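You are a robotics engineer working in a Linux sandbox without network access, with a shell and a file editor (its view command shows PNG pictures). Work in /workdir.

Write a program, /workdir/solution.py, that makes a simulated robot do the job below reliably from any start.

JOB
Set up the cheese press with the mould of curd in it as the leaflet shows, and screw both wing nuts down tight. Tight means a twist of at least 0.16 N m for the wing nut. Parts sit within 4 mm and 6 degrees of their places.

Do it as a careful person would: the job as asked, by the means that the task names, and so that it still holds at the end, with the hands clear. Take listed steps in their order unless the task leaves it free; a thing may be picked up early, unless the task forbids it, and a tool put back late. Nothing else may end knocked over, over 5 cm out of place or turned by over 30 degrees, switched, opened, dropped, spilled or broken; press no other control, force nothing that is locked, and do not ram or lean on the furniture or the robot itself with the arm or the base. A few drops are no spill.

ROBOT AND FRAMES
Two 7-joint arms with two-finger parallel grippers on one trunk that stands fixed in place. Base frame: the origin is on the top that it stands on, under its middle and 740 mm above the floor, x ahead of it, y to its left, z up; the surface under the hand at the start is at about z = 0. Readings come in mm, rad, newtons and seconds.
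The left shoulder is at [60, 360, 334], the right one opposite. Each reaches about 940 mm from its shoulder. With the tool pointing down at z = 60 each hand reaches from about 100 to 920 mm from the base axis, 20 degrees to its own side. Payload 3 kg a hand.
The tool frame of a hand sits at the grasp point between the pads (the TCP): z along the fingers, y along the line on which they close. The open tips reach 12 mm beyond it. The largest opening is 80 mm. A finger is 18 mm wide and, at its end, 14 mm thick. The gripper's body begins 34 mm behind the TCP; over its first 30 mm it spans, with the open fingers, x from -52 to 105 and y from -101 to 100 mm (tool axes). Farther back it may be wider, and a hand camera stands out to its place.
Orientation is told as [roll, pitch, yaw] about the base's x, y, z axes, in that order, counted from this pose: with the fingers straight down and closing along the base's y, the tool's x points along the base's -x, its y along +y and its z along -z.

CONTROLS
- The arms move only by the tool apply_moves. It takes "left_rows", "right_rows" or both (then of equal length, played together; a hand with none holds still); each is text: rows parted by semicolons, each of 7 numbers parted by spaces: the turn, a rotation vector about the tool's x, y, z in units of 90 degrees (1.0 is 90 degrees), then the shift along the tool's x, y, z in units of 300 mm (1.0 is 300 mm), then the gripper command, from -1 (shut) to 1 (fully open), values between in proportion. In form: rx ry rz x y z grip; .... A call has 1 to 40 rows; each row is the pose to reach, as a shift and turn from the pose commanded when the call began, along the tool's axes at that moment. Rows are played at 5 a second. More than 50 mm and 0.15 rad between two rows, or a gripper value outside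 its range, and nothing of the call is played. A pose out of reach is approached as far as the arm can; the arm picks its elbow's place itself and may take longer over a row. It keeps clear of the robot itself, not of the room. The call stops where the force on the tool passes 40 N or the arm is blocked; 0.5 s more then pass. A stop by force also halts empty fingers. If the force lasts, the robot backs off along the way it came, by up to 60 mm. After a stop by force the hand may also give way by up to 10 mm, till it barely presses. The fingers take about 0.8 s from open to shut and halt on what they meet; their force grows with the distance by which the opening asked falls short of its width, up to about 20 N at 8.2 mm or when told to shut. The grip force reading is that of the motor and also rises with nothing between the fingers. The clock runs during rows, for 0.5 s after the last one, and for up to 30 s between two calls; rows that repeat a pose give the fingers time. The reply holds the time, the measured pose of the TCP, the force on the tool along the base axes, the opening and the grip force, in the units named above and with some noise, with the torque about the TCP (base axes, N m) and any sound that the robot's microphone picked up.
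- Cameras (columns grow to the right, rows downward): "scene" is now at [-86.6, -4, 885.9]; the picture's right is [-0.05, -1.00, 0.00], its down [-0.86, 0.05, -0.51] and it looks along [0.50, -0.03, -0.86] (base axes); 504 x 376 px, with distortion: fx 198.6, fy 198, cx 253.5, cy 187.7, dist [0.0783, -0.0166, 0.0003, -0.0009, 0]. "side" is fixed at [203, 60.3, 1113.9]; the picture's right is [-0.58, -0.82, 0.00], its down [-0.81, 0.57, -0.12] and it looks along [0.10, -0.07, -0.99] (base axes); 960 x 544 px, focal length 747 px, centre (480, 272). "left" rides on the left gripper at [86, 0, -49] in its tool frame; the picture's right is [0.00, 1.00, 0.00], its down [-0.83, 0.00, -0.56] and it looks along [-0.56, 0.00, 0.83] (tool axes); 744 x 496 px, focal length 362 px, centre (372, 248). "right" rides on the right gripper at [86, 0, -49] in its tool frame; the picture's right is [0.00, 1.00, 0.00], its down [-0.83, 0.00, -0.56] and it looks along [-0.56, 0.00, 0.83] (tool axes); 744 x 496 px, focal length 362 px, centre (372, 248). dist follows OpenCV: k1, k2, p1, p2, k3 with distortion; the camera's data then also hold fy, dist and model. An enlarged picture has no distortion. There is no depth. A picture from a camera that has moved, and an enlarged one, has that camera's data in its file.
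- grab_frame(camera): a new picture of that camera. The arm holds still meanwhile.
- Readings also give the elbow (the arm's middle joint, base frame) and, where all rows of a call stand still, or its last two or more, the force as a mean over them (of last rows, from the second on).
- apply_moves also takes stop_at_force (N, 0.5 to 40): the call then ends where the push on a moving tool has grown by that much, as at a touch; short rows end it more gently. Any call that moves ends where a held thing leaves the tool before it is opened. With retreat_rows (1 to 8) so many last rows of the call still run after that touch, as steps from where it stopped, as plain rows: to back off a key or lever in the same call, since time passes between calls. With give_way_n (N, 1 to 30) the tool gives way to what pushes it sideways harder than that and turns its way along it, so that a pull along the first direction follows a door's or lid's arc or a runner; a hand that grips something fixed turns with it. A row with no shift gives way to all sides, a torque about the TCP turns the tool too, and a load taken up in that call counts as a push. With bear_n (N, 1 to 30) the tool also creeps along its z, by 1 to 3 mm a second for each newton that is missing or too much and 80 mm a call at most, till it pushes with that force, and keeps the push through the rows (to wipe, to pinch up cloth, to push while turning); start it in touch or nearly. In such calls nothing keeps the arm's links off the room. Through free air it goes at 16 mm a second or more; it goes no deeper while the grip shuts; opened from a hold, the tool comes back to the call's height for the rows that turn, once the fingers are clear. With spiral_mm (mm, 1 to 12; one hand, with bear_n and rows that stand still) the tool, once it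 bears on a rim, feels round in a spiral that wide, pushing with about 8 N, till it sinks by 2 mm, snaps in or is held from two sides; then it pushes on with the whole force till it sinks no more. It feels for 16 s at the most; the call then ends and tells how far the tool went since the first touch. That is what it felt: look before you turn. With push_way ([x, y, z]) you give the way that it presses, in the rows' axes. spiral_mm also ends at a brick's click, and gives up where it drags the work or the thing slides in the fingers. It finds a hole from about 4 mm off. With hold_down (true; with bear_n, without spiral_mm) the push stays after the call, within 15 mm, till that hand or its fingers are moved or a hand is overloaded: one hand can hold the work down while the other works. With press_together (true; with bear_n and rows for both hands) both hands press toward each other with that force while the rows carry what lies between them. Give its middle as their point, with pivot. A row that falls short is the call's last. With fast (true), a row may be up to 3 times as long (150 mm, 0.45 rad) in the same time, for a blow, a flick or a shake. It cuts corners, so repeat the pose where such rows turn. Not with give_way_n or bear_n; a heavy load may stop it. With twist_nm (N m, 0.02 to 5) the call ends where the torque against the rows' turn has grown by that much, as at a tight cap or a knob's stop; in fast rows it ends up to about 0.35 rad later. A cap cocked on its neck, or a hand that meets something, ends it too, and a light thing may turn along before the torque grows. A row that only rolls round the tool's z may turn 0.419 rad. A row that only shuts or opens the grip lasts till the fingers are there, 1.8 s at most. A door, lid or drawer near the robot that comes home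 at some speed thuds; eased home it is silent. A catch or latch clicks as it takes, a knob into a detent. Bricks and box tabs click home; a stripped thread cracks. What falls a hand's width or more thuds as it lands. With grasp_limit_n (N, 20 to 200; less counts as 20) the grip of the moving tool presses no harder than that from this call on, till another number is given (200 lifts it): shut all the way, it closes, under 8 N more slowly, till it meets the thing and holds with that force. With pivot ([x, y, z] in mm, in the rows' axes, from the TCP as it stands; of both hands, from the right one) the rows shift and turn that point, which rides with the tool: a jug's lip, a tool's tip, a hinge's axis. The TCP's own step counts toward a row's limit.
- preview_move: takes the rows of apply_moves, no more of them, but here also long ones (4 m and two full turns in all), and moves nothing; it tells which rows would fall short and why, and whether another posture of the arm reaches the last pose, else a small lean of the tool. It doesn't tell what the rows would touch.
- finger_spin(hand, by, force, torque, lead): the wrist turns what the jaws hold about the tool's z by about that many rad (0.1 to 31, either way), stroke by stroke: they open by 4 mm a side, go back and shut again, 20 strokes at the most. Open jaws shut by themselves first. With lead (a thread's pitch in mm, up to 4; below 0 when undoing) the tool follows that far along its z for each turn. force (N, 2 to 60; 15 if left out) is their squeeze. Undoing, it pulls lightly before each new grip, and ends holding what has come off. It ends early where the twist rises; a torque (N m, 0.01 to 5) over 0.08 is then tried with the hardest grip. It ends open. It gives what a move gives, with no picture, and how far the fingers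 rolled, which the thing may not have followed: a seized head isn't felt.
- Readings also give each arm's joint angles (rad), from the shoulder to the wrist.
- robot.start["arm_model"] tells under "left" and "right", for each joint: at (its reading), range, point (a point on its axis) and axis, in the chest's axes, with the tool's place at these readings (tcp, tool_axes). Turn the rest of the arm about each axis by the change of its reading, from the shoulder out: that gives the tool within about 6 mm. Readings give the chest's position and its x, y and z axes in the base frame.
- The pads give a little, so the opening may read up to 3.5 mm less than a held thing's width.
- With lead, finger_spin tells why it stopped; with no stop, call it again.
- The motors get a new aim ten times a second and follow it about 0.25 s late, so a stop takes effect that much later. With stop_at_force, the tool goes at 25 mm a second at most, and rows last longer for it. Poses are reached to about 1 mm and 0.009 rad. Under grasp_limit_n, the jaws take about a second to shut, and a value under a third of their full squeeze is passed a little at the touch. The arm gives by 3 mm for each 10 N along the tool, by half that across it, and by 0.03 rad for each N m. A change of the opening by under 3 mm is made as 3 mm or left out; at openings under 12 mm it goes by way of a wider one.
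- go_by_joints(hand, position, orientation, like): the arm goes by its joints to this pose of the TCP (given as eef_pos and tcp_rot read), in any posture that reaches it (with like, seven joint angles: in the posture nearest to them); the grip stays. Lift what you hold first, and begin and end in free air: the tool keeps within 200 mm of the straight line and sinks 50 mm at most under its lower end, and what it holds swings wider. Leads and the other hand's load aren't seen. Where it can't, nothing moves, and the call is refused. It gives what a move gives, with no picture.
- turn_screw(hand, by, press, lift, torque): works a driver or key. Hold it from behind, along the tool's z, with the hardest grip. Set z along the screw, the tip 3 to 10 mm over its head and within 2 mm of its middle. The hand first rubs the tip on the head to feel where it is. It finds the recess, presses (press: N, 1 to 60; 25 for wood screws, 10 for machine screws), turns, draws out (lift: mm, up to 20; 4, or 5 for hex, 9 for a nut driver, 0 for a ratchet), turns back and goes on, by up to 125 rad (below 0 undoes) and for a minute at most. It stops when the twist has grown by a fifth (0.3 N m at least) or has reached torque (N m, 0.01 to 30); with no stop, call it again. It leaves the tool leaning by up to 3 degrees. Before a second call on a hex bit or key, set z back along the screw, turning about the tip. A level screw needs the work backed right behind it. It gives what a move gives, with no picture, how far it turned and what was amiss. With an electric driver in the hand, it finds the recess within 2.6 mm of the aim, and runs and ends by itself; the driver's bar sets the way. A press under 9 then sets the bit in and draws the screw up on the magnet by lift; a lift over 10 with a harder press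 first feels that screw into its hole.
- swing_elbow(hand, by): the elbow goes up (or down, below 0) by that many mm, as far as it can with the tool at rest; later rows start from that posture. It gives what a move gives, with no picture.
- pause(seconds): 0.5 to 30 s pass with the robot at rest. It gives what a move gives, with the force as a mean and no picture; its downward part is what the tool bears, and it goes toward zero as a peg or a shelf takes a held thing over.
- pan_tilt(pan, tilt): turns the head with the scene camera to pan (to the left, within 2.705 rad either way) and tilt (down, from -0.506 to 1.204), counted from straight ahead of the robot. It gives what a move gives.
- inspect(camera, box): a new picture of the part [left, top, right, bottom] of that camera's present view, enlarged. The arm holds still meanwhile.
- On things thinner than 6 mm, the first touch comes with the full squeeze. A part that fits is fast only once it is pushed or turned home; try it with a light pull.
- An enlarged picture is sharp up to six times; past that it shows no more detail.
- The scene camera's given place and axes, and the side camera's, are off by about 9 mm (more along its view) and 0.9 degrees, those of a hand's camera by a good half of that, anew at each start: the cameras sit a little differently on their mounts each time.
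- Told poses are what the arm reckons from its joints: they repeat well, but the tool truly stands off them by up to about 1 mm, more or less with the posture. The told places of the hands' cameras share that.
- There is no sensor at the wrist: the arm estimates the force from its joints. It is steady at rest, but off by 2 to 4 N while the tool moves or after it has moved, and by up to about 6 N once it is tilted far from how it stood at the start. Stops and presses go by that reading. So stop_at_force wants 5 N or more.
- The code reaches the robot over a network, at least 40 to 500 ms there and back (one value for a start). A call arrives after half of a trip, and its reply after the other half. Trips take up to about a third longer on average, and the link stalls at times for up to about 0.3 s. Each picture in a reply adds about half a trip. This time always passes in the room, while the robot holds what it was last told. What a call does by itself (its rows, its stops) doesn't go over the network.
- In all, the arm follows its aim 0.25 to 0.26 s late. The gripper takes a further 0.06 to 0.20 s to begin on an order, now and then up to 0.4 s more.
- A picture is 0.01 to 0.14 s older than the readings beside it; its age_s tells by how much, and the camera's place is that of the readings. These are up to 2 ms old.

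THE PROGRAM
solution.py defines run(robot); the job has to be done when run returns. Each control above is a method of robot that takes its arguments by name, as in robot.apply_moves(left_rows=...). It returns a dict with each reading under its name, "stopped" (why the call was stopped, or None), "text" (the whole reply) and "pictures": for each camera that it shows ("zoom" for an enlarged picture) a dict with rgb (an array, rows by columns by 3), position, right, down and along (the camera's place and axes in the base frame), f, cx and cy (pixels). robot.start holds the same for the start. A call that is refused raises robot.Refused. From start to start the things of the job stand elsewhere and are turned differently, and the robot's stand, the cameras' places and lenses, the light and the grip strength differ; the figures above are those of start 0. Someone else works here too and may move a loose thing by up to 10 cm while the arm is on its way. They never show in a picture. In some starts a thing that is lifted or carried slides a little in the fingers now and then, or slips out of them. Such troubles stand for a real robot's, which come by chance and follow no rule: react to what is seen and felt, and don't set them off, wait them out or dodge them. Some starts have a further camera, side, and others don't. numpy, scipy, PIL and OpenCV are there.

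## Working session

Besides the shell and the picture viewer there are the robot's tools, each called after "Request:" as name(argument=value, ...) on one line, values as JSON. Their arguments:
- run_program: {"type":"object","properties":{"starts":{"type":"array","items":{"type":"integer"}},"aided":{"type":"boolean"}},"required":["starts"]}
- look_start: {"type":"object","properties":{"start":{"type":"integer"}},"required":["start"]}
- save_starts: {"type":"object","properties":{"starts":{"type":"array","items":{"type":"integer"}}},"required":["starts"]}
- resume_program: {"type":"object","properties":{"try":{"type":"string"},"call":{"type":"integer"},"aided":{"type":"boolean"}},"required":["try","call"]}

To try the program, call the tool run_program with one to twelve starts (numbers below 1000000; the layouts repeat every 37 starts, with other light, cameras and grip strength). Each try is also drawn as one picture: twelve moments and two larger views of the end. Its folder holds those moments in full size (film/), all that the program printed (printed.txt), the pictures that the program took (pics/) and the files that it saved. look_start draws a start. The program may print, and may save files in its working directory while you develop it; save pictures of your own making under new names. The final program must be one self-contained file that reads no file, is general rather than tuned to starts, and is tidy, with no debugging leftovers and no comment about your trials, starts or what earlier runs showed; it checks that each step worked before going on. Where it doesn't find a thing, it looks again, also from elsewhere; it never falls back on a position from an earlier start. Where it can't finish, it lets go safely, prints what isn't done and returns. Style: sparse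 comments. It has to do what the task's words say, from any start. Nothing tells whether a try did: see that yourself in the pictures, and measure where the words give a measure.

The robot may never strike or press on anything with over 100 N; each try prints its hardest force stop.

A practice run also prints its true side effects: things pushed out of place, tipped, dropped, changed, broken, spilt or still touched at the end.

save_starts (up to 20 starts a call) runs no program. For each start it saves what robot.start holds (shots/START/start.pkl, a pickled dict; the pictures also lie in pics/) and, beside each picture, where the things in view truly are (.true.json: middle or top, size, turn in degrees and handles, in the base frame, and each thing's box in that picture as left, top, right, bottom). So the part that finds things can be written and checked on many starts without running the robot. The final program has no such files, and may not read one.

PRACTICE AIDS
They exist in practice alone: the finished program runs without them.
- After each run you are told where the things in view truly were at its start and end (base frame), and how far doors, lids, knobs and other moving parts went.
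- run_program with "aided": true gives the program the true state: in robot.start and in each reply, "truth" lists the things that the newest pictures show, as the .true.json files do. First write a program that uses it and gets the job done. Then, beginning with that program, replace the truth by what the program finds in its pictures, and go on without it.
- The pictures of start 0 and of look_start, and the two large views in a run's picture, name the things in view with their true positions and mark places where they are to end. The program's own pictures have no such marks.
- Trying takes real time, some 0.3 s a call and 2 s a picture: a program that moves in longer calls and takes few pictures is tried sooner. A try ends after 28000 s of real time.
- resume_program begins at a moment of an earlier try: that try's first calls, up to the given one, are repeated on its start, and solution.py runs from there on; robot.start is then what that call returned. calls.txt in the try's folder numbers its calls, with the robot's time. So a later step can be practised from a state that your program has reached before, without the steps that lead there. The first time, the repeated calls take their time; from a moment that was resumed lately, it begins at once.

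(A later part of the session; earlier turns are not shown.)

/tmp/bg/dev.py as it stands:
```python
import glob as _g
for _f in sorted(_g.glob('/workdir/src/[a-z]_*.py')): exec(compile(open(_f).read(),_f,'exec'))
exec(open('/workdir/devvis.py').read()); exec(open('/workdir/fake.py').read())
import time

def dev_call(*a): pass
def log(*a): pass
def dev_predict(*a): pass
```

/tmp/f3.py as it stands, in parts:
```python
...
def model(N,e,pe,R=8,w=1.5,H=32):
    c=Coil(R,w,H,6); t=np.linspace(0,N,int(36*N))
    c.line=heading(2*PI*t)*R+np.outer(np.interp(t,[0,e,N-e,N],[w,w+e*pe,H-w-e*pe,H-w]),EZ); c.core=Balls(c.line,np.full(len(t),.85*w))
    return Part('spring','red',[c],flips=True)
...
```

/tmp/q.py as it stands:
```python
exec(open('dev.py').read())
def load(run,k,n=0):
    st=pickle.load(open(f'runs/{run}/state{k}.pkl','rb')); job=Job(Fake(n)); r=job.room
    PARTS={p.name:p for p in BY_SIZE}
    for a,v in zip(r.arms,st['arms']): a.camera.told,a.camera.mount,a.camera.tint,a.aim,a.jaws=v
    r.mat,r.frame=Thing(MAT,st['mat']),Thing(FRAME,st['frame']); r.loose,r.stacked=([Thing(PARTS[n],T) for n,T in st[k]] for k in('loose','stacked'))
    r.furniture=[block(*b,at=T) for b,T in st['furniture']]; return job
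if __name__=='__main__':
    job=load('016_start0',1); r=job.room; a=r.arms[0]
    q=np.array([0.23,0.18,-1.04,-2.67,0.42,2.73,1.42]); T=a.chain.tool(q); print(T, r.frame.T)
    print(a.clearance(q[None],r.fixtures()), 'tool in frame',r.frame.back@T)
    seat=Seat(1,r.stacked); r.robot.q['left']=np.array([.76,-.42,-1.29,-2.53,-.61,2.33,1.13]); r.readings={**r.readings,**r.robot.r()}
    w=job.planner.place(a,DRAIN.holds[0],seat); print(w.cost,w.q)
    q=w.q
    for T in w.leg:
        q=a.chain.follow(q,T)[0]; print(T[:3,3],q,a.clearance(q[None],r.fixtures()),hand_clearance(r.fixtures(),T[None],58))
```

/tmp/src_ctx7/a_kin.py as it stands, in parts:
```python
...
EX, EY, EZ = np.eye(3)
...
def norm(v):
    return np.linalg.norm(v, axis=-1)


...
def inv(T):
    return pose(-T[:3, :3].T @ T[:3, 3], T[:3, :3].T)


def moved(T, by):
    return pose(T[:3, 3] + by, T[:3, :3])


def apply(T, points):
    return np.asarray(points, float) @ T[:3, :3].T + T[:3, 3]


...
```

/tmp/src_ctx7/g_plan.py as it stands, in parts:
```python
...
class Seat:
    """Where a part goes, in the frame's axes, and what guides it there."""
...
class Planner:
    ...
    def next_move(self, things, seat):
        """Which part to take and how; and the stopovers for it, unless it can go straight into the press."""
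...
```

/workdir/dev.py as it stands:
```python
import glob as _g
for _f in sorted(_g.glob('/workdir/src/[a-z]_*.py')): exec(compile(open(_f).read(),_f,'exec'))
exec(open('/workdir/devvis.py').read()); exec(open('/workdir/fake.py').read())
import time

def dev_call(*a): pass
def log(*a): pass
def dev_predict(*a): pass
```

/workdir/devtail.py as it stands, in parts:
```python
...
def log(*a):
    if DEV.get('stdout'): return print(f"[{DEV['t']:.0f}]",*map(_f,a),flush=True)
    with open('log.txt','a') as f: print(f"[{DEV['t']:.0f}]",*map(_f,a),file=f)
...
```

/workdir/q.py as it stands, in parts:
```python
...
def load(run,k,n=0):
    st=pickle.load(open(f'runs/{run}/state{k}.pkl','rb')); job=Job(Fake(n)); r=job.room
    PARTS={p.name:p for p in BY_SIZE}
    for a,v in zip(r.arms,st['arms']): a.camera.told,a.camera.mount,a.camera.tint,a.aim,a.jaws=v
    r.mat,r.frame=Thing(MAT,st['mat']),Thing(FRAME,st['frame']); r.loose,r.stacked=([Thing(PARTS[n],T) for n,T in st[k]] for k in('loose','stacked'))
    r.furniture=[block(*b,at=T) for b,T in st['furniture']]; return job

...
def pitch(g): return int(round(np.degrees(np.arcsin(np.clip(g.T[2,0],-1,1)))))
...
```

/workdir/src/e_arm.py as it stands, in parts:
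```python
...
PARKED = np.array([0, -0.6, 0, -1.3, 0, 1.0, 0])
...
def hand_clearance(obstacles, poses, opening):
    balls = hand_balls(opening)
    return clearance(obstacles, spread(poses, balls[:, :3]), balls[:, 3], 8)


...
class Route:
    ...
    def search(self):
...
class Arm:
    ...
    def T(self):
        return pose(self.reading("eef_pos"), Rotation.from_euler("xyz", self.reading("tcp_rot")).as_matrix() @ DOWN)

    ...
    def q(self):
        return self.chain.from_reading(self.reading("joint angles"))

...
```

View /workdir/runs/043_start122/film.png

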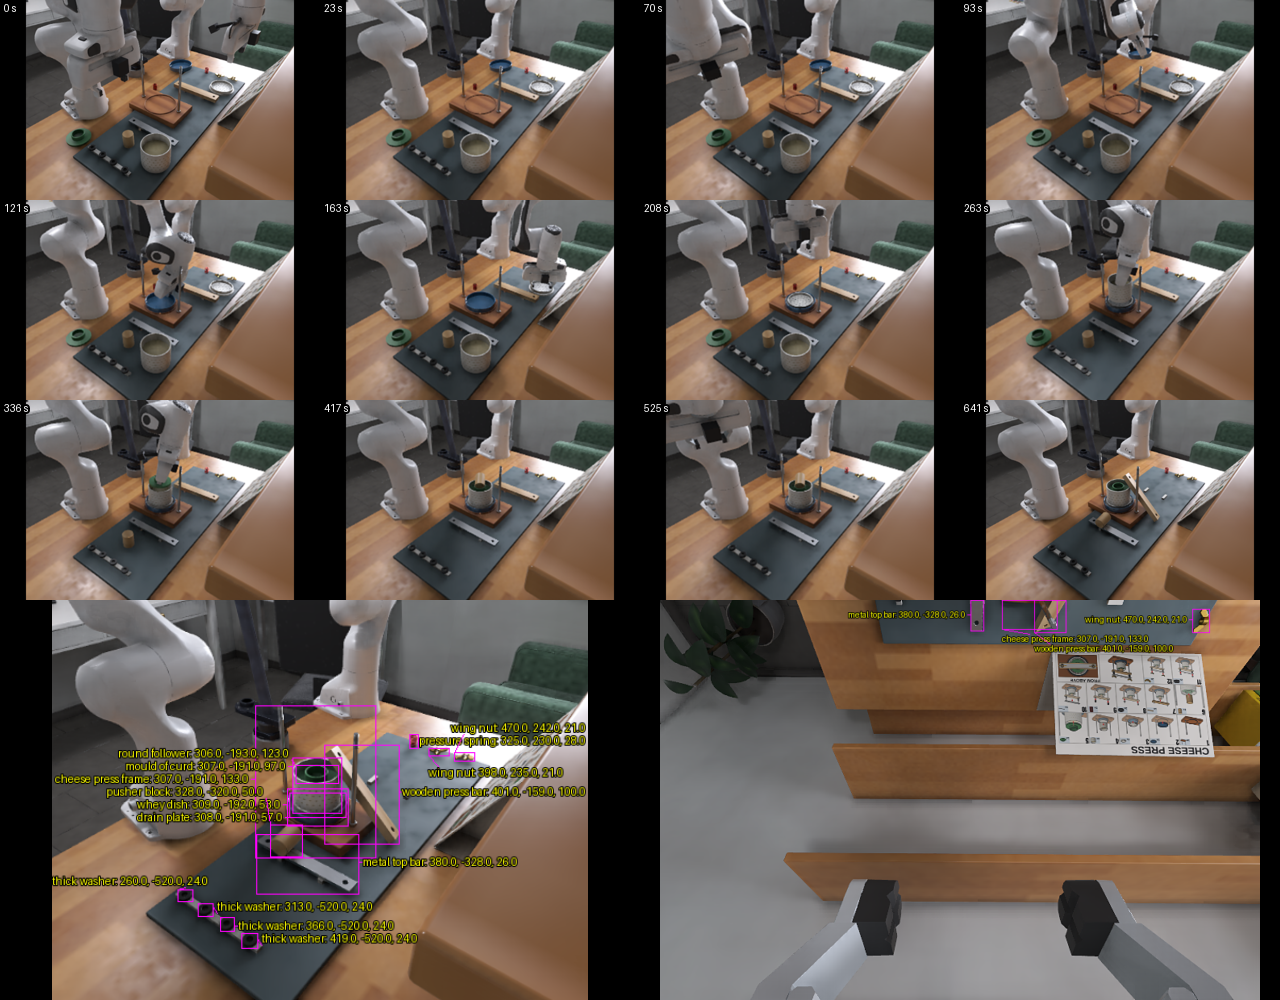

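```bash
cd /workdir && cat mont.py; cat > ms.py <<'E'
import sys,numpy as np,cv2
# ms.py RUN n n n ... : montage of overlays -> v/m.png
run=sys.argv[1]; ims=[]
for a in sys.argv[2:]:
    import glob
    f=f'runs/{run}/s{int(a):03d}.jpg' if a.isdigit() else glob.glob(f'runs/{run}/pics/{int(a[1:]):03d}_*.png')[0]
    im=cv2.imread(f); ims.append(cv2.resize(im,(558,372),interpolation=cv2.INTER_AREA))
c=3 if len(ims)!=4 and len(ims)>2 else 2
while len(ims)%c: ims.append(np.zeros_like(ims[0]))
cv2.imwrite('v/m.png',np.vstack([np.hstack(ims[i:i+c]) for i in range(0,len(ims),c)]))
E
python3 ms.py 043_start122 43 44 45 46 47 52; grep -n "" runs/043_start122/calls.txt | awk '$2>370 && $2<390' | cut -c1-170
```

```text
import sys
from PIL import Image
def mont(fs,out,cols=2,scale=1.0):
    ims=[Image.open(f).convert('RGB') if isinstance(f,str) else Image.fromarray(f) for f in fs]
    ims=[i.resize((int(i.width*scale),int(i.height*scale)),Image.LANCZOS) for i in ims]
    w=max(i.width for i in ims);h=max(i.height for i in ims)
    W=Image.new('RGB',(w*cols,h*((len(ims)+cols-1)//cols)))
    for k,i in enumerate(ims): W.paste(i,((k%cols)*w,(k//cols)*h))
    W.save(out)
if __name__=='__main__':
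    mont(sys.argv[4:],sys.argv[1],int(sys.argv[2]),float(sys.argv[3]))
204:204 371.5 s apply_moves
205:205 371.7 s inspect
206:206 374.4 s apply_moves
207:207 376.2 s apply_moves
208:208 377.1 s apply_moves
209:209 379.0 s apply_moves
210:210 380.7 s apply_moves
211:211 380.8 s inspect
212:212 382.5 s go_by_joints
213:213 384.8 s go_by_joints
214:214 386.7 s go_by_joints
215:215 388.6 s go_by_joints
```

View /workdir/v/m.png

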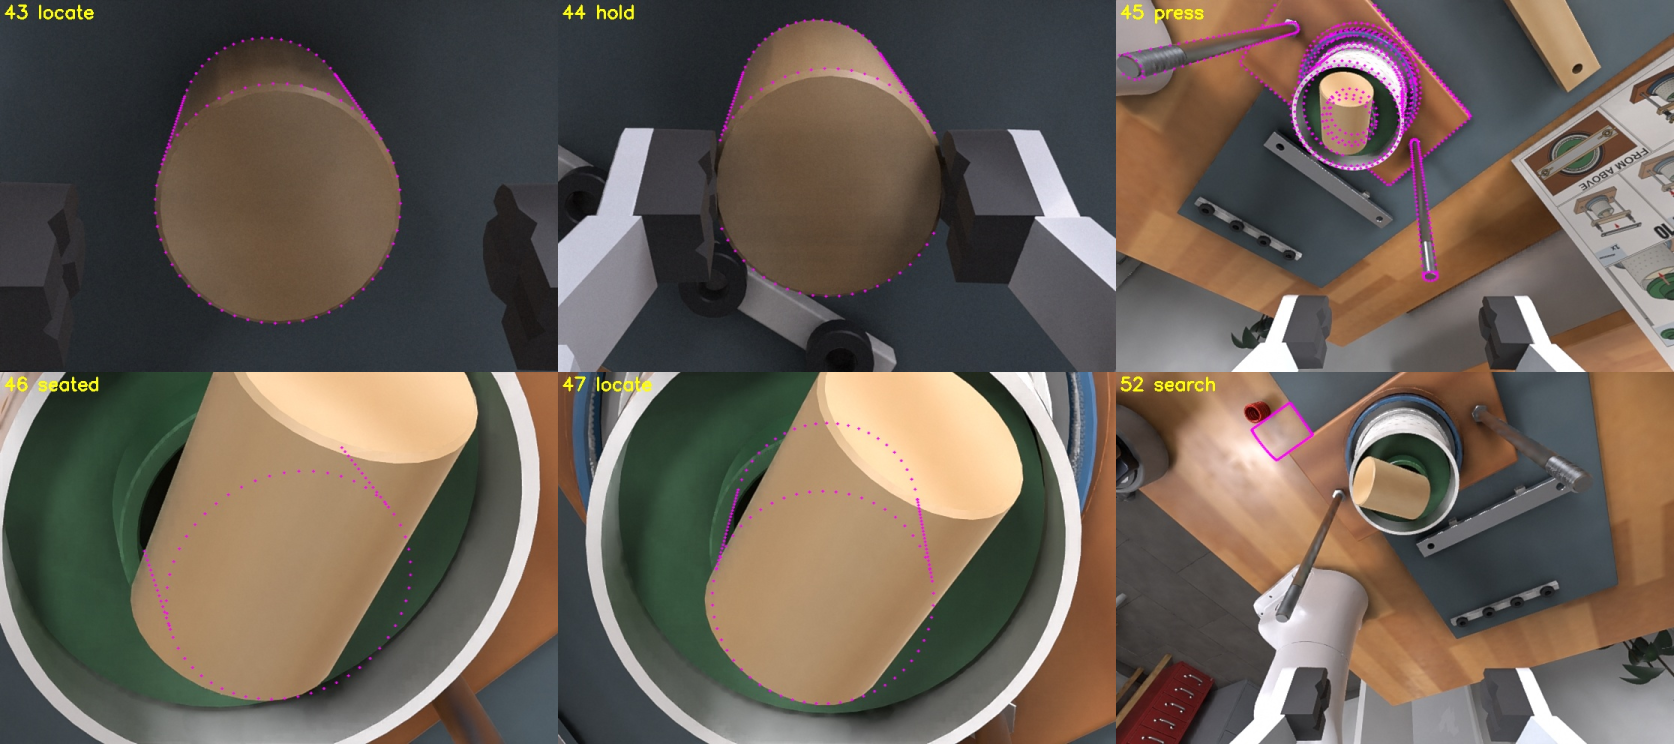

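```bash
cd /workdir && cat > /tmp/slips.py <<'E'
import glob,re,sys,numpy as np
for d in sorted(sum([glob.glob(f'runs/{r}_start*') for r in sys.argv[1:]],[])):
    try: L=open(d+'/log.txt').read().split('\n')
    except: continue
    last='';n=0
    for i,l in enumerate(L):
        if '] pick ' in l: last=l; n+=1; k=0
        m=re.search(r'hold (\S+) (\S+) \[(.*)\]',l)
        if m:
            v=np.array(m[3].split(),float); k+=1
            if np.linalg.norm(v[:3])>2.2 or np.linalg.norm(v[3:])>5: print(d[5:],n,re.sub(r'\[[^\]]*\] tilt',' tilt',last)[:70],'| hold',k,l.split()[0],m[1],v.round(1))
        if 'left the tool' in l and 'stop ' in l: print(d[5:],n,re.sub(r'\[[^\]]*\] tilt',' tilt',last)[:70],'| LEFT',l.split()[0],l.split()[2])
E
python3 /tmp/slips.py 038 040 043
```

```text
038_start1 8 [559] pick washer right  tilt 0.00 pitch 30.00 | hold 2 [572] 0.84/65 [ 1.8  0.   1.7 -0.1 -0.3 -0. ]
038_start5 12 [744] pick washer left  tilt 0.00 pitch 0.00 | hold 1 [749] 0.82/62 [ 0.4 -0.3  3.4 -0.1 -0.6 -0. ]
038_start5 16 [974] pick wing nut left  tilt 90.20 pitch 70.00 | LEFT [976] apply_moves
038_start6 1 [90] pick whey dish left  tilt 7.43 pitch 30.00 | hold 1 [96] 0.65/72 [-2.6  0.4 -0.1 -1.3  0.2 -0.7]
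040_start77 1 [94] pick whey dish right  tilt 0.00 pitch 15.00 | hold 2 [110] 0.58/88 [-0.5 -0.2  4.8  0.9  1.2  0.2]
040_start77 1 [94] pick whey dish right  tilt 0.00 pitch 15.00 | hold 3 [123] 0.53/107 [-0.8 -0.6  5.2  2.  -0.8  0.5]
040_start77 4 [327] pick follower left  tilt 0.00 pitch -15.00 | hold 3 [350] 0.54/155 [ 1.7 -0.   5.2  0.1  1.  -0. ]
040_start77 5 [391] pick pusher right  tilt 0.00 pitch 0.00 | LEFT [397] apply_moves
040_start78 1 [96] pick whey dish right  tilt 0.00 pitch 0.00 | hold 1 [103] 0.50/108 [-0.2 -0.2  3.2 -0.1 -0.9 -0. ]
040_start78 11 [828] pick spring left  tilt 0.00 pitch 42.00 | LEFT [834] apply_moves
043_start122 5 [374] pick pusher right  tilt 0.00 pitch 30.00 | hold 1 [381] 0.87/70 [-9.4  0.1 15.6 -0.3  0.  -0.2]
043_start122 5 [374] pick pusher right  tilt 0.00 pitch 30.00 | LEFT [385] go_by_joints
043_start122 6 [582] pick pusher left  tilt 90.07 pitch -50.00 | hold 1 [588] 0.53/39 [ 4.  -1.  -4.9 -0.1  1.1  0.1]
043_start124 4 [326] pick follower right  tilt 8.31 pitch 58.00 | hold 1 [332] 0.60/124 [ -2.4  -0.8   0.4   0.  -27.    0. ]
043_start124 19 [1235] pick wing nut left  tilt 0.00 pitch 0.00 | LEFT [1720] apply_moves
043_start125 5 [418] pick pusher right  tilt 0.00 pitch 0.00 | LEFT [423] apply_moves
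043_start125 17 [1334] pick wing nut left  tilt 90.00 pitch -30.00 | hold 1 [1342] 0.58/78 [ 1.2 -1.5  2.   0.2  1.  -0. ]
043_start125 17 [1334] pick wing nut left  tilt 90.00 pitch -30.00 | LEFT [1354] apply_moves
043_start127 12 [840] pick washer left  tilt 0.00 pitch 0.00 | hold 1 [845] 0.84/59 [ 0.9  0.1  3.8 -0.2 -0.7 -0. ]
043_start127 16 [1115] pick wing nut left  tilt 81.07 pitch 0.00 | hold 1 [1120] 0.61/45 [ 3.5  0.2 -2.2 -0.3 -4.8  0. ]
043_start127 17 [1166] pick wing nut left  tilt 90.00 pitch -40.00 | LEFT [1182] apply_moves
043_start128 1 [96] pick whey dish left  tilt 6.46 pitch 15.00 | hold 2 [127] 0.62/118 [-1.4 -0.6  8.4  2.5  1.8  0.6]
043_start128 6 [477] pick follower left  tilt 0.00 pitch 15.00 | hold 3 [499] 0.63/171 [-1.4  0.   4.2 -0.2 -0.7 -0.1]
043_start128 11 [800] pick spring left  tilt 0.00 pitch 30.00 | hold 1 [805] 0.55/230 [ 2.4 -0.5 -0.3  0.5 -1.1  0.3]
043_start128 15 [1025] pick washer left  tilt 0.00 pitch 0.00 | hold 1 [1031] 0.84/60 [ 1.  -0.4  3.   0.2 -0.4  0. ]
043_start128 17 [1125] pick wing nut right  tilt 0.00 pitch 0.00 | hold 2 [1140] 0.58/83 [-0.3 -0.   3.4 -0.3  0.  -0. ]
```

```bash
cd /workdir && awk '/=== STEP 14/{f=1} /=== STEP 15/{f=0} f' runs/043_start125/log.txt | grep -v posture | cut -c1-170 | head -50; echo; awk '/=== STEP 13/{f=1} f' runs/043_start127/log.txt | grep -v posture | cut -c1-170 | head -130
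```

```text
[1302] === STEP 14 wing nut
[1302]   route left 4 2.80 direct 2.20
[1318]   s166 locate 0.49/93 0.47
[1320]   s167 locate 0.48/79 0.45
[1323]   s168 locate 0.50/86 0.47
[1328]   s169 locate 0.62/89 0.60
[1334]   stop apply_moves the force on the tool changed by as much as was as [ 0.2 -1.6  1.3]
[1334] skim -1.46 -1.46
[1334] pick wing nut left [477.1  445.09  21.36] tilt 90.00 pitch -30.00
[1338] opening 47.90 49.50
[1342]   s170 hold 0.58/78 0.45 [ 1.22 -1.46  2.05  0.17  1.03 -0.03]
[1354]   stop apply_moves the held thing left the tool; the commanded pose i [ 0.9 -0.7  1.6] [-0.29  0.38  0.35 -2.48 -0.83  2.31  2.88]
[1354] SETBACK the part slipped out of the fingers
[1362]   route left 3 1.60 direct 1.50
[1370]   s171 press 0.37/686 [-0.06 -1.43 -0.   -0.   -0.   -0.01]
[1374]   s172 seated 0.09/156 0.03 [ 1.16 -1.81 -2.34 -0.17 -0.15 90.79]
[1374] SETBACK the wing nut isn't at its seat
[1419] listed [('wing nut', [435.0, 327.0, 21.0])]
[1452]   route left 4 2.70 direct 2.40
[1452]   refused left [ 0.01 -0.6  -0.   -1.3  -0.    1.    0.01] [ 0.01 -0.38  0.02 -1.66  0.92  1.87 -0.65] [-0.  -0.6  0.  -1.3  0.   1.   0. ]
[1464]   s173 locate 0.49/92 0.46
[1466]   s174 locate 0.54/98 0.49
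[1469]   s175 locate 0.53/93 0.50
[1472] SETBACK the way to the wing nut isn't free
[1494]   s176 locate 0.47/92 0.45
[1496]   s177 locate 0.57/98 0.53
[1499]   drift left [ 0.37  0.28 -0.04 -2.44  2.27  3.51 -1.28] -> [ 0.68  0.14 -0.42 -2.76  1.84  3.37 -0.89] got [ 0.72  0.15 -0.48 -2.72  1.98  3.36 -1.04]
[1499]   s178 locate 0.52/94 0.49
[1504]   s179 locate 0.60/92 0.58
[1507] pick wing nut left [434.24 324.49  20.36] tilt 120.09 pitch 80.00
[1510] opening 48.60 49.50
[1514]   s180 hold 0.52/86 0.52 [-0.42 -1.36  0.01 -0.    0.18  0.1 ]
[1514]   route left 2 1.30 direct 1.30
[1514]   refused left [ 0.42  0.21 -0.13 -2.58  2.14  3.45 -1.17] [ 0.25  0.09 -0.04 -2.56  1.02  2.9  -0.75] [-0.  -0.6  0.  -1.3  0.   1.   0. ]
[1518]   drift left [ 0.42  0.21 -0.13 -2.58  2.14  3.45 -1.17] -> [-0.21  0.1   0.41 -2.57  0.95  2.93 -0.7 ] got [ 0.12  0.09  0.08 -2.56  1.    2.9  -0.73]
[1529] put down wing nut [480.35 401.46  21.51] [-0.01  1.    0.  ]
[1534]   route left 2 1.40 direct 1.30
[1544]   s181 locate 0.54/100 0.52
[1546]   s182 locate 0.63/97 0.60
[1549]   s183 locate 0.56/93 0.53
[1554]   s184 locate 0.64/99 0.62
[1559]   stop apply_moves the force on the tool changed by as much as was as [-0.6  0.6  1. ]
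[1559] skim -3.33 -3.33
[1560] pick wing nut left [481.37 399.47  21.77] tilt 90.00 pitch 70.00
[1563] opening 47.90 49.50
[1567]   s185 hold 0.65/94 0.65 [ 0.53 -1.4   0.23 -0.5   0.23  0.42]
[1567]   route left 3 1.60 direct 1.40
[1567]   refused left [-0.04  0.26 -0.18 -2.5  -2.    3.45  1.32] [-0.04 -0.09 -0.29 -2.43 -1.52  3.07  1.07] [-0.  -0.6  0.  -1.3  0.   1.   0. ]
[1585]   stop apply_moves the force on the tool changed by as much as was as [ 1.1 -0.9  2.6]
[1587] put down wing nut [320.51 381.1   24.15] [-0.1   0.38  0.92]

[924] === STEP 13 wing nut
[942]   route left 3 1.50 direct 1.40
[947]   s156 locate 0.36/89 0.34
[949]   s157 locate 0.56/91 0.53
[952]   s158 locate 0.56/89 0.53
[956]   s159 locate 0.58/94 0.56
[961] skim -5.57 -6.00
[962] pick wing nut left [484.25 446.01  21.45] tilt 90.00 pitch -80.00
[964] opening 30.20 49.50
[966] SETBACK the fingers missed the wing nut
[969] SETBACK the left arm stopped: it fell short
[987]   s160 locate 0.04/100 0.02
[987]   s161 search 0.49/91 0.47
[987] SETBACK the wing nut has moved
[1004]   s162 locate 0.54/98 0.51
[1006]   s163 locate 0.59/89 0.57
[1008]   s164 locate 0.58/89 0.55
[1012]   s165 locate 0.56/94 0.52
[1018]   stop apply_moves the force on the tool changed by as much as was as [-0.1 -1.6  0.8]
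[1018] skim -5.44 -5.44
[1018] pick wing nut left [498.2  450.43  20.44] tilt 90.00 pitch -90.00
[1021] opening 18.00 49.50
[1023] SETBACK the fingers missed the wing nut
[1025] SETBACK the left arm stopped: it fell short
[1041]   s166 locate 0.10/94 0.08
[1041]   s167 search 0.35/88 0.31
[1041] SETBACK the wing nut has moved
[1061]   s168 locate 0.20/87 0.18
[1061]   s169 search 0.38/89 0.31
[1061] SETBACK the wing nut has moved
[1061]   route left 2 0.90 direct 0.90
[1084]   s170 locate 0.14/70 0.10
[1084]   s171 search 0.48/84 0.41
[1084] SETBACK the wing nut has moved
[1084]   route left 3 2.10 direct 2.00
[1104]   s172 locate 0.51/82 0.34
[1105]   s173 locate 0.55/88 0.33
[1108]   s174 locate 0.52/86 0.50
[1112]   s175 locate 0.64/67 0.59
[1115] pick wing nut left [408.83 469.47  10.57] tilt 81.07 pitch 0.00
[1117] opening 11.70 12
[1120]   s176 hold 0.61/45 0.19 [ 3.54  0.22 -2.19 -0.32 -4.79  0.04]
[1130]   stop apply_moves the force on the tool changed by as much as was as [-0.3 -0.6  0. ]
[1132] put down wing nut [440.03 339.94  21.46] [0.27 0.96 0.  ]
[1152]   s177 locate 0.57/88 0.54
[1154]   s178 locate 0.59/88 0.55
[1156]   s179 locate 0.61/85 0.58
[1161]   s180 locate 0.61/85 0.58
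[1165]   stop apply_moves the force on the tool changed by as much as was as [ 4.  -1.7 -1.3]
[1165] skim -1.86 -1.86
[1166] pick wing nut left [440.63 338.69  20.74] tilt 90.00 pitch -40.00
[1169] opening 48.20 49.50
[1173]   s181 hold 0.55/79 0.55 [-0.    0.04 -0.1  -0.23  0.04  0.19]
[1173]   route left 3 2.00 direct 1.60
[1182]   stop apply_moves the held thing left the tool; the commanded pose i [ 1.7 -1.8 -1.2] [-0.57  0.87 -0.38 -1.56 -0.32  2.51  1.53]
[1182] SETBACK the part slipped out of the fingers
[1192]   s182 press 0.60/460 [-0.78 -0.01 -0.01 -0.   -0.    0.25]
[1195]   s183 seated 0.10/146 0.04 [  1.88  -1.48   6.54  -0.1    0.18 112.65]
[1195] SETBACK the wing nut isn't at its seat
[1237] listed [('wing nut', [454.0, -254.0, 21.0]), ('wing nut', [499.0, 457.0, 22.0])]
[1262]   s184 locate 0.56/97 0.42
[1264]   s185 locate 0.57/97 0.50
[1266]   s186 locate 0.59/99 0.48
[1270]   drift right [-0.14  0.07  0.28 -2.69  1.18  2.61 -2.35] -> [-0.12  0.23  0.31 -2.63  1.33  2.71 -2.51] got [-0.18  0.24  0.37 -2.63  1.32  2.71 -2.5 ]
[1270]   s187 locate 0.68/99 0.54
[1275]   stop apply_moves the force on the tool changed by as much as was as [-0.5  1.2 -0.9]
[1275] skim -3.75 -3.75
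[1276] pick wing nut right [ 453.36 -253.27   20.36] tilt 90.00 pitch 60.00
[1279] opening 48.10 49.50
[1282]   s188 hold 0.70/79 0.70 [-0.03  0.37 -0.15  0.08  0.44 -0.13]
[1293]   stop apply_moves the force on the tool changed by as much as was as [ 0.3 -1.   0.9]
[1296] put down wing nut [ 480.38 -459.76   12.15] [0.06 0.19 0.98]
[1303]   s189 locate 0.65/95 0.45
[1303]   s190 search 0.65/95 0.46
[1306]   s191 locate 0.64/101 0.43
[1308]   s192 locate 0.63/101 0.42
[1313]   s193 locate 0.63/93 0.39
[1316] pick wing nut right [ 483.3  -455.74   11.53] tilt 0.00 pitch 0.00
[1318] opening 49.30 49.50
[1322]   s194 hold 0.56/84 0.56 [-0.16  0.29  0.   -0.14 -0.46 -0.03]
[1322]   route right 3 1.80 direct 1.70
[1328]   s195 press 0.53/468 [ 0.54 -0.33 -0.   -0.    0.   -0.07]
[1331]   s196 hold 0.56/83 0.56 [ 0.02  0.05  0.01  0.29 -0.13 -0.11]
[1331]   s197 guide 0.54/267 [ 0.13  0.14 -0.5  -0.    0.   -0.  ]
[1335]   s198 hold 0.59/83 0.59 [-0.01 -0.    0.    0.07 -0.1  -0.01]
[1338]   stop apply_moves the force on the tool changed by as much as was as [ 0.5 -0.3 -0.2]
[1347] thread [0. 0. 0.] -0.83 sank 1.10 rise 0.00 [-1.9  2.4 -5.8]
[1355]   s199 seated 0.59/188 0.50 [-0.22 -0.42 -0.09  0.06 -0.33 -0.18]
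[1355] === STEP 14 wing nut
[1355] SETBACK no arm can take the wing nut where it lies
[1355]   route right 3 1.50 direct 1.50
[1417] listed [('wing nut', [499.0, 456.0, 21.0])]
[1417] SETBACK no arm can take the wing nut where it lies
[1482] listed [('wing nut', [500.0, 457.0, 22.0])]
[1482] SETBACK no arm can take the wing nut where it lies
[1545] listed [('wing nut', [499.0, 457.0, 21.0])]
[1545] SETBACK no arm can take the wing nut where it lies
[1609] listed [('wing nut', [499.0, 457.0, 21.0])]
[1609] SETBACK no arm can take the wing nut where it lies
[1656] listed [('wing nut', [499.0, 457.0, 22.0])]
[1656] SETBACK no arm can take the wing nut where it lies
[1707] listed [('wing nut', [499.0, 456.0, 21.0])]
[1707] SETBACK no arm can take the wing nut where it lies
[1767] listed [('wing nut', [499.0, 457.0, 21.0])]
[1767] SETBACK no arm can take the wing nut where it lies
[1816] listed [('wing nut', [499.0, 456.0, 22.0])]
```

```bash
cd /workdir && python3 ms.py 043_start125 169 170 180 && cp v/m.png v/m1.png && python3 ms.py 043_start127 159 165 181 176 180 188 && python3 -c "
import cv2,numpy as np
cv2.imwrite('v/m.png',np.vstack([cv2.imread('v/m1.png'),cv2.imread('v/m.png')]))"; awk '$2>1333 && $2<1356' runs/043_start125/calls.txt;  awk '$2>1165 && $2<1184' runs/043_start127/calls.txt
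```

```text
773 1333.5 s apply_moves
774 1334.5 s apply_moves
775 1336.6 s apply_moves
776 1337.6 s apply_moves
777 1339.6 s apply_moves
778 1341.5 s apply_moves
779 1341.8 s inspect
780 1345.2 s go_by_joints
781 1348.4 s go_by_joints
782 1352.6 s apply_moves
783 1354.5 s apply_moves
698 1165.3 s apply_moves
699 1166.2 s apply_moves
700 1167.9 s apply_moves
701 1168.8 s apply_moves
702 1170.9 s apply_moves
703 1172.6 s apply_moves
704 1172.7 s inspect
705 1176.2 s go_by_joints
706 1177.6 s go_by_joints
707 1179.6 s go_by_joints
708 1181.8 s apply_moves
```

View /workdir/v/m.png

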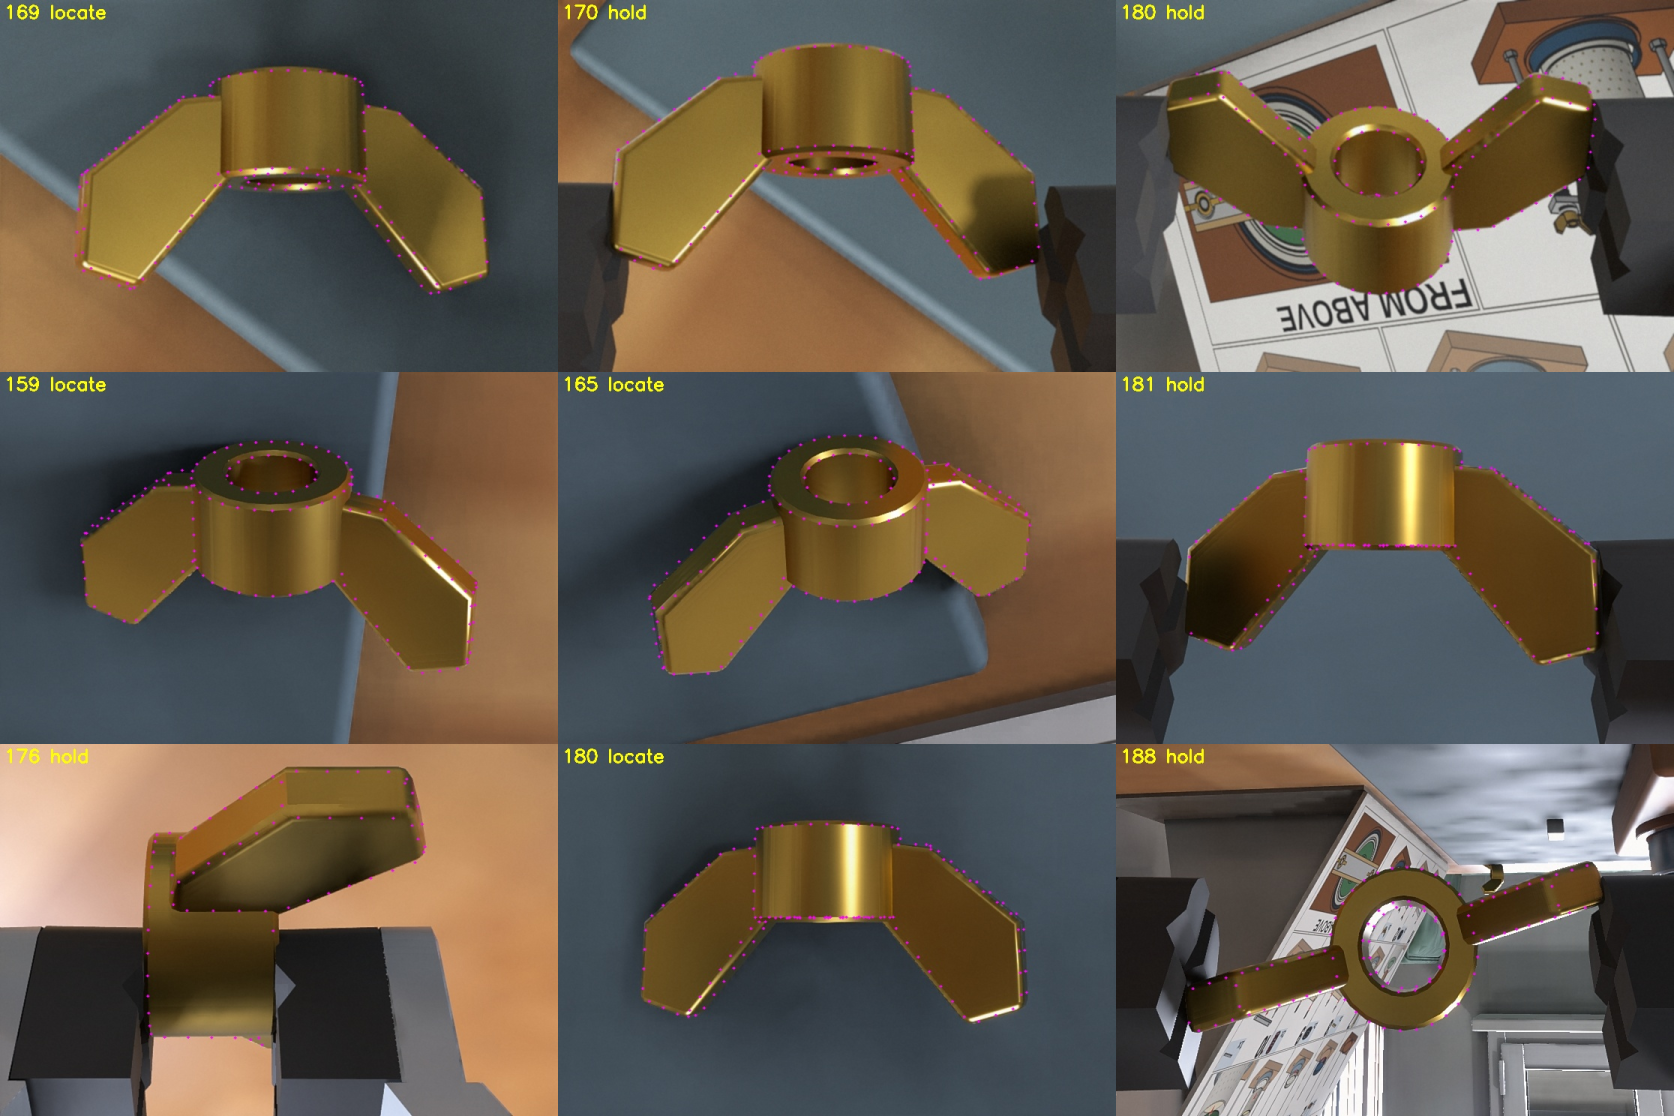

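```bash
cd /workdir && cat > /tmp/n1.py <<'E'
exec(open('q.py').read())
job=load('043_start127',13,16); r=job.room; P=job.planner
for a in r.arms: r.robot.q[a.side]=PARKED.copy()
r.readings={**r.readings,**r.robot.r()}
print('mat',r.mat.T[:3,3], 'board',r.furniture[1].T[:3,3], r.furniture[1].model.low,r.furniture[1].model.high)
for t in r.loose: print(t.model.name,t.middle.round(1),t.T[:3,:3].round(2).tolist())
seat=Seat(13,r.stacked)
th,way,so=P.next_move(r.loose,seat)
G=way.leg[-1]; g=way.grasp
print(th.middle,pitch(g),g.cost,G.round(2)); print('nut in tool',inv(g.T).round(2))
print('tips',apply(inv(G)@th.T,[(24.8,0,16.7),(-24.8,0,16.7)]).round(1), apply(th.T,[(24.8,0,16.7),(-24.8,0,16.7)]).round(1))
for dz in (0,2,4,6,8):
    print(dz,[round(float(hand_clearance([o],moved(G,-EZ*dz)[None],64)[0]),1) for o in r.furniture[:4]])
E
python3 /tmp/n1.py; grep -h -B1 -A3 "skim" runs/04[03]_start*/log.txt | grep -E "skim|pick|opening" | cut -c1-100 | paste - - - | cut -c1-200
```

```text
mat [379.957  40.133   0.003] board [534.924  34.585   0.   ] [  0.  40. -20.] [120. 530. 345.]
wing nut [484.9 448.5  21.4] [[-0.1, 0.0, 0.99], [0.99, -0.01, 0.1], [0.01, 1.0, 0.0]]
wing nut [408.9 470.   10.7] [[0.52, -0.2, -0.83], [-0.77, 0.3, -0.56], [0.36, 0.93, 0.0]]
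[484.861 448.465  21.393] -80 1.7999999999999998 [[ -0.98  -0.1   -0.17 490.27]
 [ -0.1    0.99  -0.02 449.02]
 [  0.17  -0.    -0.98  33.21]
 [  0.     0.     0.     1.  ]]
nut in tool [[-0.   -0.17 -0.98 15.26]
 [-1.    0.    0.    0.  ]
 [ 0.    0.98 -0.17 14.69]
 [ 0.    0.    0.    1.  ]]
tips [[ -1.2  24.8  11.6]
 [ -1.2 -24.8  12. ]] [[486.9 473.6  21.6]
 [491.9 424.3  21.2]]
0 [8.0, 8.0, 6.6, 8.0]
2 [8.0, 8.0, 4.6, 8.0]
4 [8.0, 8.0, 2.6, 8.0]
6 [8.0, 8.0, 0.6, 8.0]
8 [8.0, 8.0, -1.4, 8.0]
[1188] skim -5.88 -6.00	[1188] pick wing nut left [390.38  70.9   20.86] tilt 90.00 pitch 80.00	[1191] opening 48.30 49.50
[1233] skim -1.88 -1.88	[1233] pick wing nut left [389.9   70.15  20.73] tilt 90.00 pitch 70.00	[1236] opening 48.30 49.50
[1192] skim -3.12 -3.12	[1193] pick wing nut left [477.98 248.98  20.96] tilt 90.00 pitch 70.00	[1196] opening 48.20 49.50
[1334] skim -1.46 -1.46	[1334] pick wing nut left [477.1  445.09  21.36] tilt 90.00 pitch -30.00	[1338] opening 47.90 49.50
[1559] skim -3.33 -3.33	[1560] pick wing nut left [481.37 399.47  21.77] tilt 90.00 pitch 70.00	[1563] opening 47.90 49.50
[961] skim -5.57 -6.00	[962] pick wing nut left [484.25 446.01  21.45] tilt 90.00 pitch -80.00	[964] opening 30.20 49.50
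[1018] skim -5.44 -5.44	[1018] pick wing nut left [498.2  450.43  20.44] tilt 90.00 pitch -90.00	[1021] opening 18.00 49.50
[1165] skim -1.86 -1.86	[1166] pick wing nut left [440.63 338.69  20.74] tilt 90.00 pitch -40.00	[1169] opening 48.20 49.50
[1275] skim -3.75 -3.75	[1276] pick wing nut right [ 453.36 -253.27   20.36] tilt 90.00 pitch 60.00	[1279] opening 48.10 49.50
[1195] skim -1.54 -1.54	[1196] pick wing nut left [325.73 521.47  21.54] tilt 90.00 pitch -30.00	[1198] opening 47.90 49.50
```

```bash
cd /workdir && awk '/=== STEP 0/{f=1} f' runs/043_start123/log.txt | grep -v posture | cut -c1-170 | head -28; echo; awk '/=== STEP 2/{f=1} /=== STEP 3/{f=0} f' runs/043_start128/log.txt | grep -v posture | cut -c1-170; grep -h " guide " runs/04[03]*/log.txt | awk '{split($4,a,"/"); print a[1]}' | sort -n | head -20 | tr '\n' ' '
```

```text
[44] === STEP 0 whey dish
[74]   s1 locate 0.68/208 0.63
[76]   s2 locate 0.63/185 0.58
[78]   s3 locate 0.59/213 0.55
[83]   s4 locate 0.56/177 0.49
[87] pick whey dish right [255.57 175.32  25.08] tilt 0.00 pitch 15.00
[89] opening 3.80 4
[92]   s5 hold 0.60/76 0.60 [ 0.3  -0.73  0.2  -0.19 -0.08 -0.05]
[92]   route right 3 2.00 direct 1.50
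[99]   s6 press 0.62/181 [ 1.41  0.44 -0.   -0.   -0.    0.  ]
[103]   s7 hold 0.60/77 0.60 [ 0.09  0.01 -0.04 -0.09  0.12 -0.02]
[103]   s8 guide 0.53/905 [ 0.04 -0.1   1.22  0.   -0.   -0.  ]
[116]   s9 hold 0.60/77 0.60 [ 0.01 -0.1   0.01  0.11 -0.06  0.03]
[120]   drift right [ 0.23  0.17  0.52 -2.66 -0.52  2.56 -0.35] -> [ 0.24  0.19  0.5  -2.66 -0.55  2.58 -0.33] got [ 0.18  0.2   0.56 -2.65 -0.57  2.57 -0.31]
[120] entry 0 [0. 0. 0.] -3.14 False
[122]   stop apply_moves the force on the tool changed by as much as was as [ 1.1 -0.8 -0.2]
[122] height whey dish 0.26 entry 5.40 drop -0.00
[137]   s10 seated 0.65/374 0.62 [ 0.74 -0.18 -1.01 -0.13 -0.13 -0.  ]
[137] === STEP 1 drain plate
[141]   route right 3 1.80 direct 1.80
[146]   s11 locate 0.57/257 0.53
[149]   s12 locate 0.67/228 0.62
[151]   s13 locate 0.59/228 0.53
[156]   s14 locate 0.65/178 0.58
[159] pick drain plate right [411.93 174.46  24.52] tilt 0.00 pitch 30.00
[166] opening 74.20 73.60
[170]   s15 hold 0.79/126 0.79 [-0.02 -0.45 -0.11 -0.12  0.5  -0.07]
[170]   route right 3 1.60 direct 1.40

[230] === STEP 2 mould
[240]   s21 locate 0.53/195 0.46
[242]   s22 locate 0.54/197 0.48
[244]   s23 locate 0.54/198 0.44
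[248]   s24 locate 0.48/173 0.40
[251]   drift right [ 0.2   0.14  0.3  -2.53 -0.09  2.66 -0.2 ] -> [ 0.23  0.24  0.27 -2.52 -0.17  2.75 -0.14] got [ 0.16  0.25  0.33 -2.52 -0.2   2.74 -0.12]
[251] pick mould right [ 460.52 -129.18   54.29] tilt 0.00 pitch 0.00
[258] opening 66.80 65.80
[261]   s25 hold 0.45/124 0.45 [-0.06 -0.19  0.04  0.3  -0.16 -0.  ]
[261]   route right 2 1.00 direct 0.70
[265]   s26 press 0.63/229 [ 0.2   0.44  0.    0.   -0.   -0.12]
[269]   s27 hold 0.41/124 0.41 [ 0.06 -0.11  0.   -0.07 -0.06 -0.  ]
[269]   s28 guide 0.66/778 [ 0.28  0.28 -0.58  0.   -0.    0.  ]
[281]   s29 hold 0.46/124 0.46 [-0.03 -0.06 -0.   -0.05  0.04 -0.  ]
[285] entry 0 [0. 0. 0.] -9.28 False
[287]   stop apply_moves the force on the tool changed by as much as was as [ 0.9 -1.2  1.4]
[287] height mould 0.52 entry 14.10 drop -0.00
[301]   s30 seated 0.55/331 0.49 [ 1.79  3.21  0.59 -0.09  0.06 -0.  ]
[301] SETBACK the mould sits crooked
[306]   s31 locate 0.71/139 0.65
[308]   s32 locate 0.67/176 0.60
[310]   s33 locate 0.64/168 0.58
[320]   s34 locate 0.50/158 0.42
[323] pick mould right [306.53 139.01  97.89] tilt 0.36 pitch 0.00
[330] opening 66.80 65.80
[336]   s35 hold 0.39/124 0.39 [ 0.52 -0.05  0.24  0.1  -0.22  0.  ]
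[336]   route right 3 1.20 direct 1.10
[341]   s36 press 0.46/281 [ 0.58  0.24 -0.    0.   -0.    0.17]
[344]   s37 hold 0.38/124 0.38 [-0.12 -0.05 -0.02  0.13 -0.13  0.  ]
[344]   s38 guide 0.30/901 [ 0.19  1.06  6.15 -0.    0.   -0.  ]
[356]   s39 hold 0.41/124 0.41 [-0.12 -0.05  0.25 -0.27  0.18 -0.  ]
[360] entry 0 [0. 0. 0.] -9.75 False
[363] height mould -5.75 entry 14.10 drop 0.00
[377]   s40 seated 0.64/328 0.57 [ 0.47  0.28 -5.62 -0.1   0.06 -0.  ]
[377] SETBACK the mould sits crooked
[381]   s41 locate 0.71/147 0.65
[383]   s42 locate 0.65/180 0.57
[385]   s43 locate 0.64/167 0.56
[396]   s44 locate 0.51/163 0.43
[398] pick mould right [306.37 137.44  98.25] tilt 0.30 pitch 0.00
[405] opening 66.80 65.80
[411]   s45 hold 0.41/124 0.41 [ 0.23  0.22  0.43 -0.49 -0.57  0.  ]
[411]   route right 3 1.40 direct 1.20
[416]   s46 press 0.47/275 [-0.37 -0.08 -0.    0.   -0.   -0.06]
[419]   s47 hold 0.40/125 0.40 [-0.02  0.02  0.15  0.16  0.04  0.  ]
[419]   s48 guide 0.58/827 [ 0.29  2.38 -0.43 -0.    0.    0.  ]
[431]   s49 hold 0.44/125 0.44 [-0.04 -0.14  0.02 -0.1   0.04 -0.  ]
[435] entry 0 [0. 0. 0.] -9.22 False
[437]   stop apply_moves the force on the tool changed by as much as was as [1.1 0.2 0.7]
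[437] height mould 0.17 entry 14.10 drop -0.00
[452]   s50 seated 0.63/341 0.57 [ 0.12  0.62  0.4  -0.09  0.06  0.  ]
0.00 0.00 0.00 0.00 0.00 0.00 0.30 0.35 0.42 0.42 0.42 0.43 0.43 0.43 0.45 0.45 0.45 0.45 0.46 0.46 
```

```bash
cd /workdir && grep -v posture runs/043_start123/log.txt | sed -n 29,36p | cut -c1-150; python3 ms.py 043_start123 16 17 18 && cp v/m.png v/m1.png && python3 ms.py 043_start128 28 30 38 && python3 -c "
import cv2,numpy as np
cv2.imwrite('v/m.png',np.vstack([cv2.imread('v/m1.png'),cv2.imread('v/m.png')]))"; grep -h "height" runs/043_start128/log.txt | head -3; grep -h -E "seated" runs/043*/log.txt | awk '{print}' | sed -n 1,200p | python3 -c "
import sys,re,numpy as np
for l in sys.stdin:
    v=np.array(re.search(r'\[([^\[]*)\]\s*$',l)[1].split(),float)
    if np.hypot(*v[:2])>1.8 or abs(v[2])>3: print(l.strip()[:100])"
```

```text
[175]   s16 press 0.60/64 [-0.95 -0.48 -0.   -0.   -0.   -0.16]
[179]   s17 hold 0.80/124 0.80 [-0.02 -0.03  0.   -0.06  0.18 -0.04]
[179]   s18 guide 0.00/0 [0. 0. 0. 0. 0. 0.]
[179] SETBACK the seat of the drain plate isn't to be seen
[179]   s19 hold 0.80/124 0.80 [ 0.01 -0.    0.01 -0.01 -0.   -0.01]
[179] SETBACK the drain plate can't be put in as it is held
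[179]   route right 3 1.80 direct 1.80
[192]   stop apply_moves the force on the tool changed by as much as was as [ 0.5 -0.7 -0.4]
[146] height whey dish -0.69 entry 5.40 drop 0.00
[215] height drain plate 1.31 entry 18.30 drop 0.00
[287] height mould 0.52 entry 14.10 drop -0.00
[198]   s21 seated 0.60/493 0.50 [ 0.95  2.6   0.94 -0.07  0.08  0.  ]
[398]   s46 seated 0.21/117 0.18 [-1.97  0.79 -5.11 -1.05  1.71 -0.02]
[464]   s50 seated 0.22/116 0.19 [-1.93  0.99 -4.77 -1.13  1.57 -0.  ]
[440]   s46 seated 0.14/123 0.05 [-0.13  1.84 -2.6  -0.05  0.08 -0.  ]
[922]   s116 seated 0.50/443 0.41 [ -0.07   1.27   3.73   0.02   0.1  -85.34]
[1051]   s133 seated 0.15/83 0.06 [ 0.14  2.9  -3.45 -2.07 -0.45 -0.  ]
[1374]   s172 seated 0.09/156 0.03 [ 1.16 -1.81 -2.34 -0.17 -0.15 90.79]
[696]   s114 seated 0.49/358 0.41 [  0.69   0.57   4.91   0.02  -0.08 179.56]
[480]   s61 seated 0.19/169 0.16 [ 5.86 -0.74  2.21  0.07  0.06 -0.12]
[769]   s122 seated 0.48/287 0.39 [   1.65   -1.14   -2.4     5.35    1.22 -174.07]
[1195]   s183 seated 0.10/146 0.04 [  1.88  -1.48   6.54  -0.1    0.18 112.65]
[301]   s30 seated 0.55/331 0.49 [ 1.79  3.21  0.59 -0.09  0.06 -0.  ]
[377]   s40 seated 0.64/328 0.57 [ 0.47  0.28 -5.62 -0.1   0.06 -0.  ]
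```

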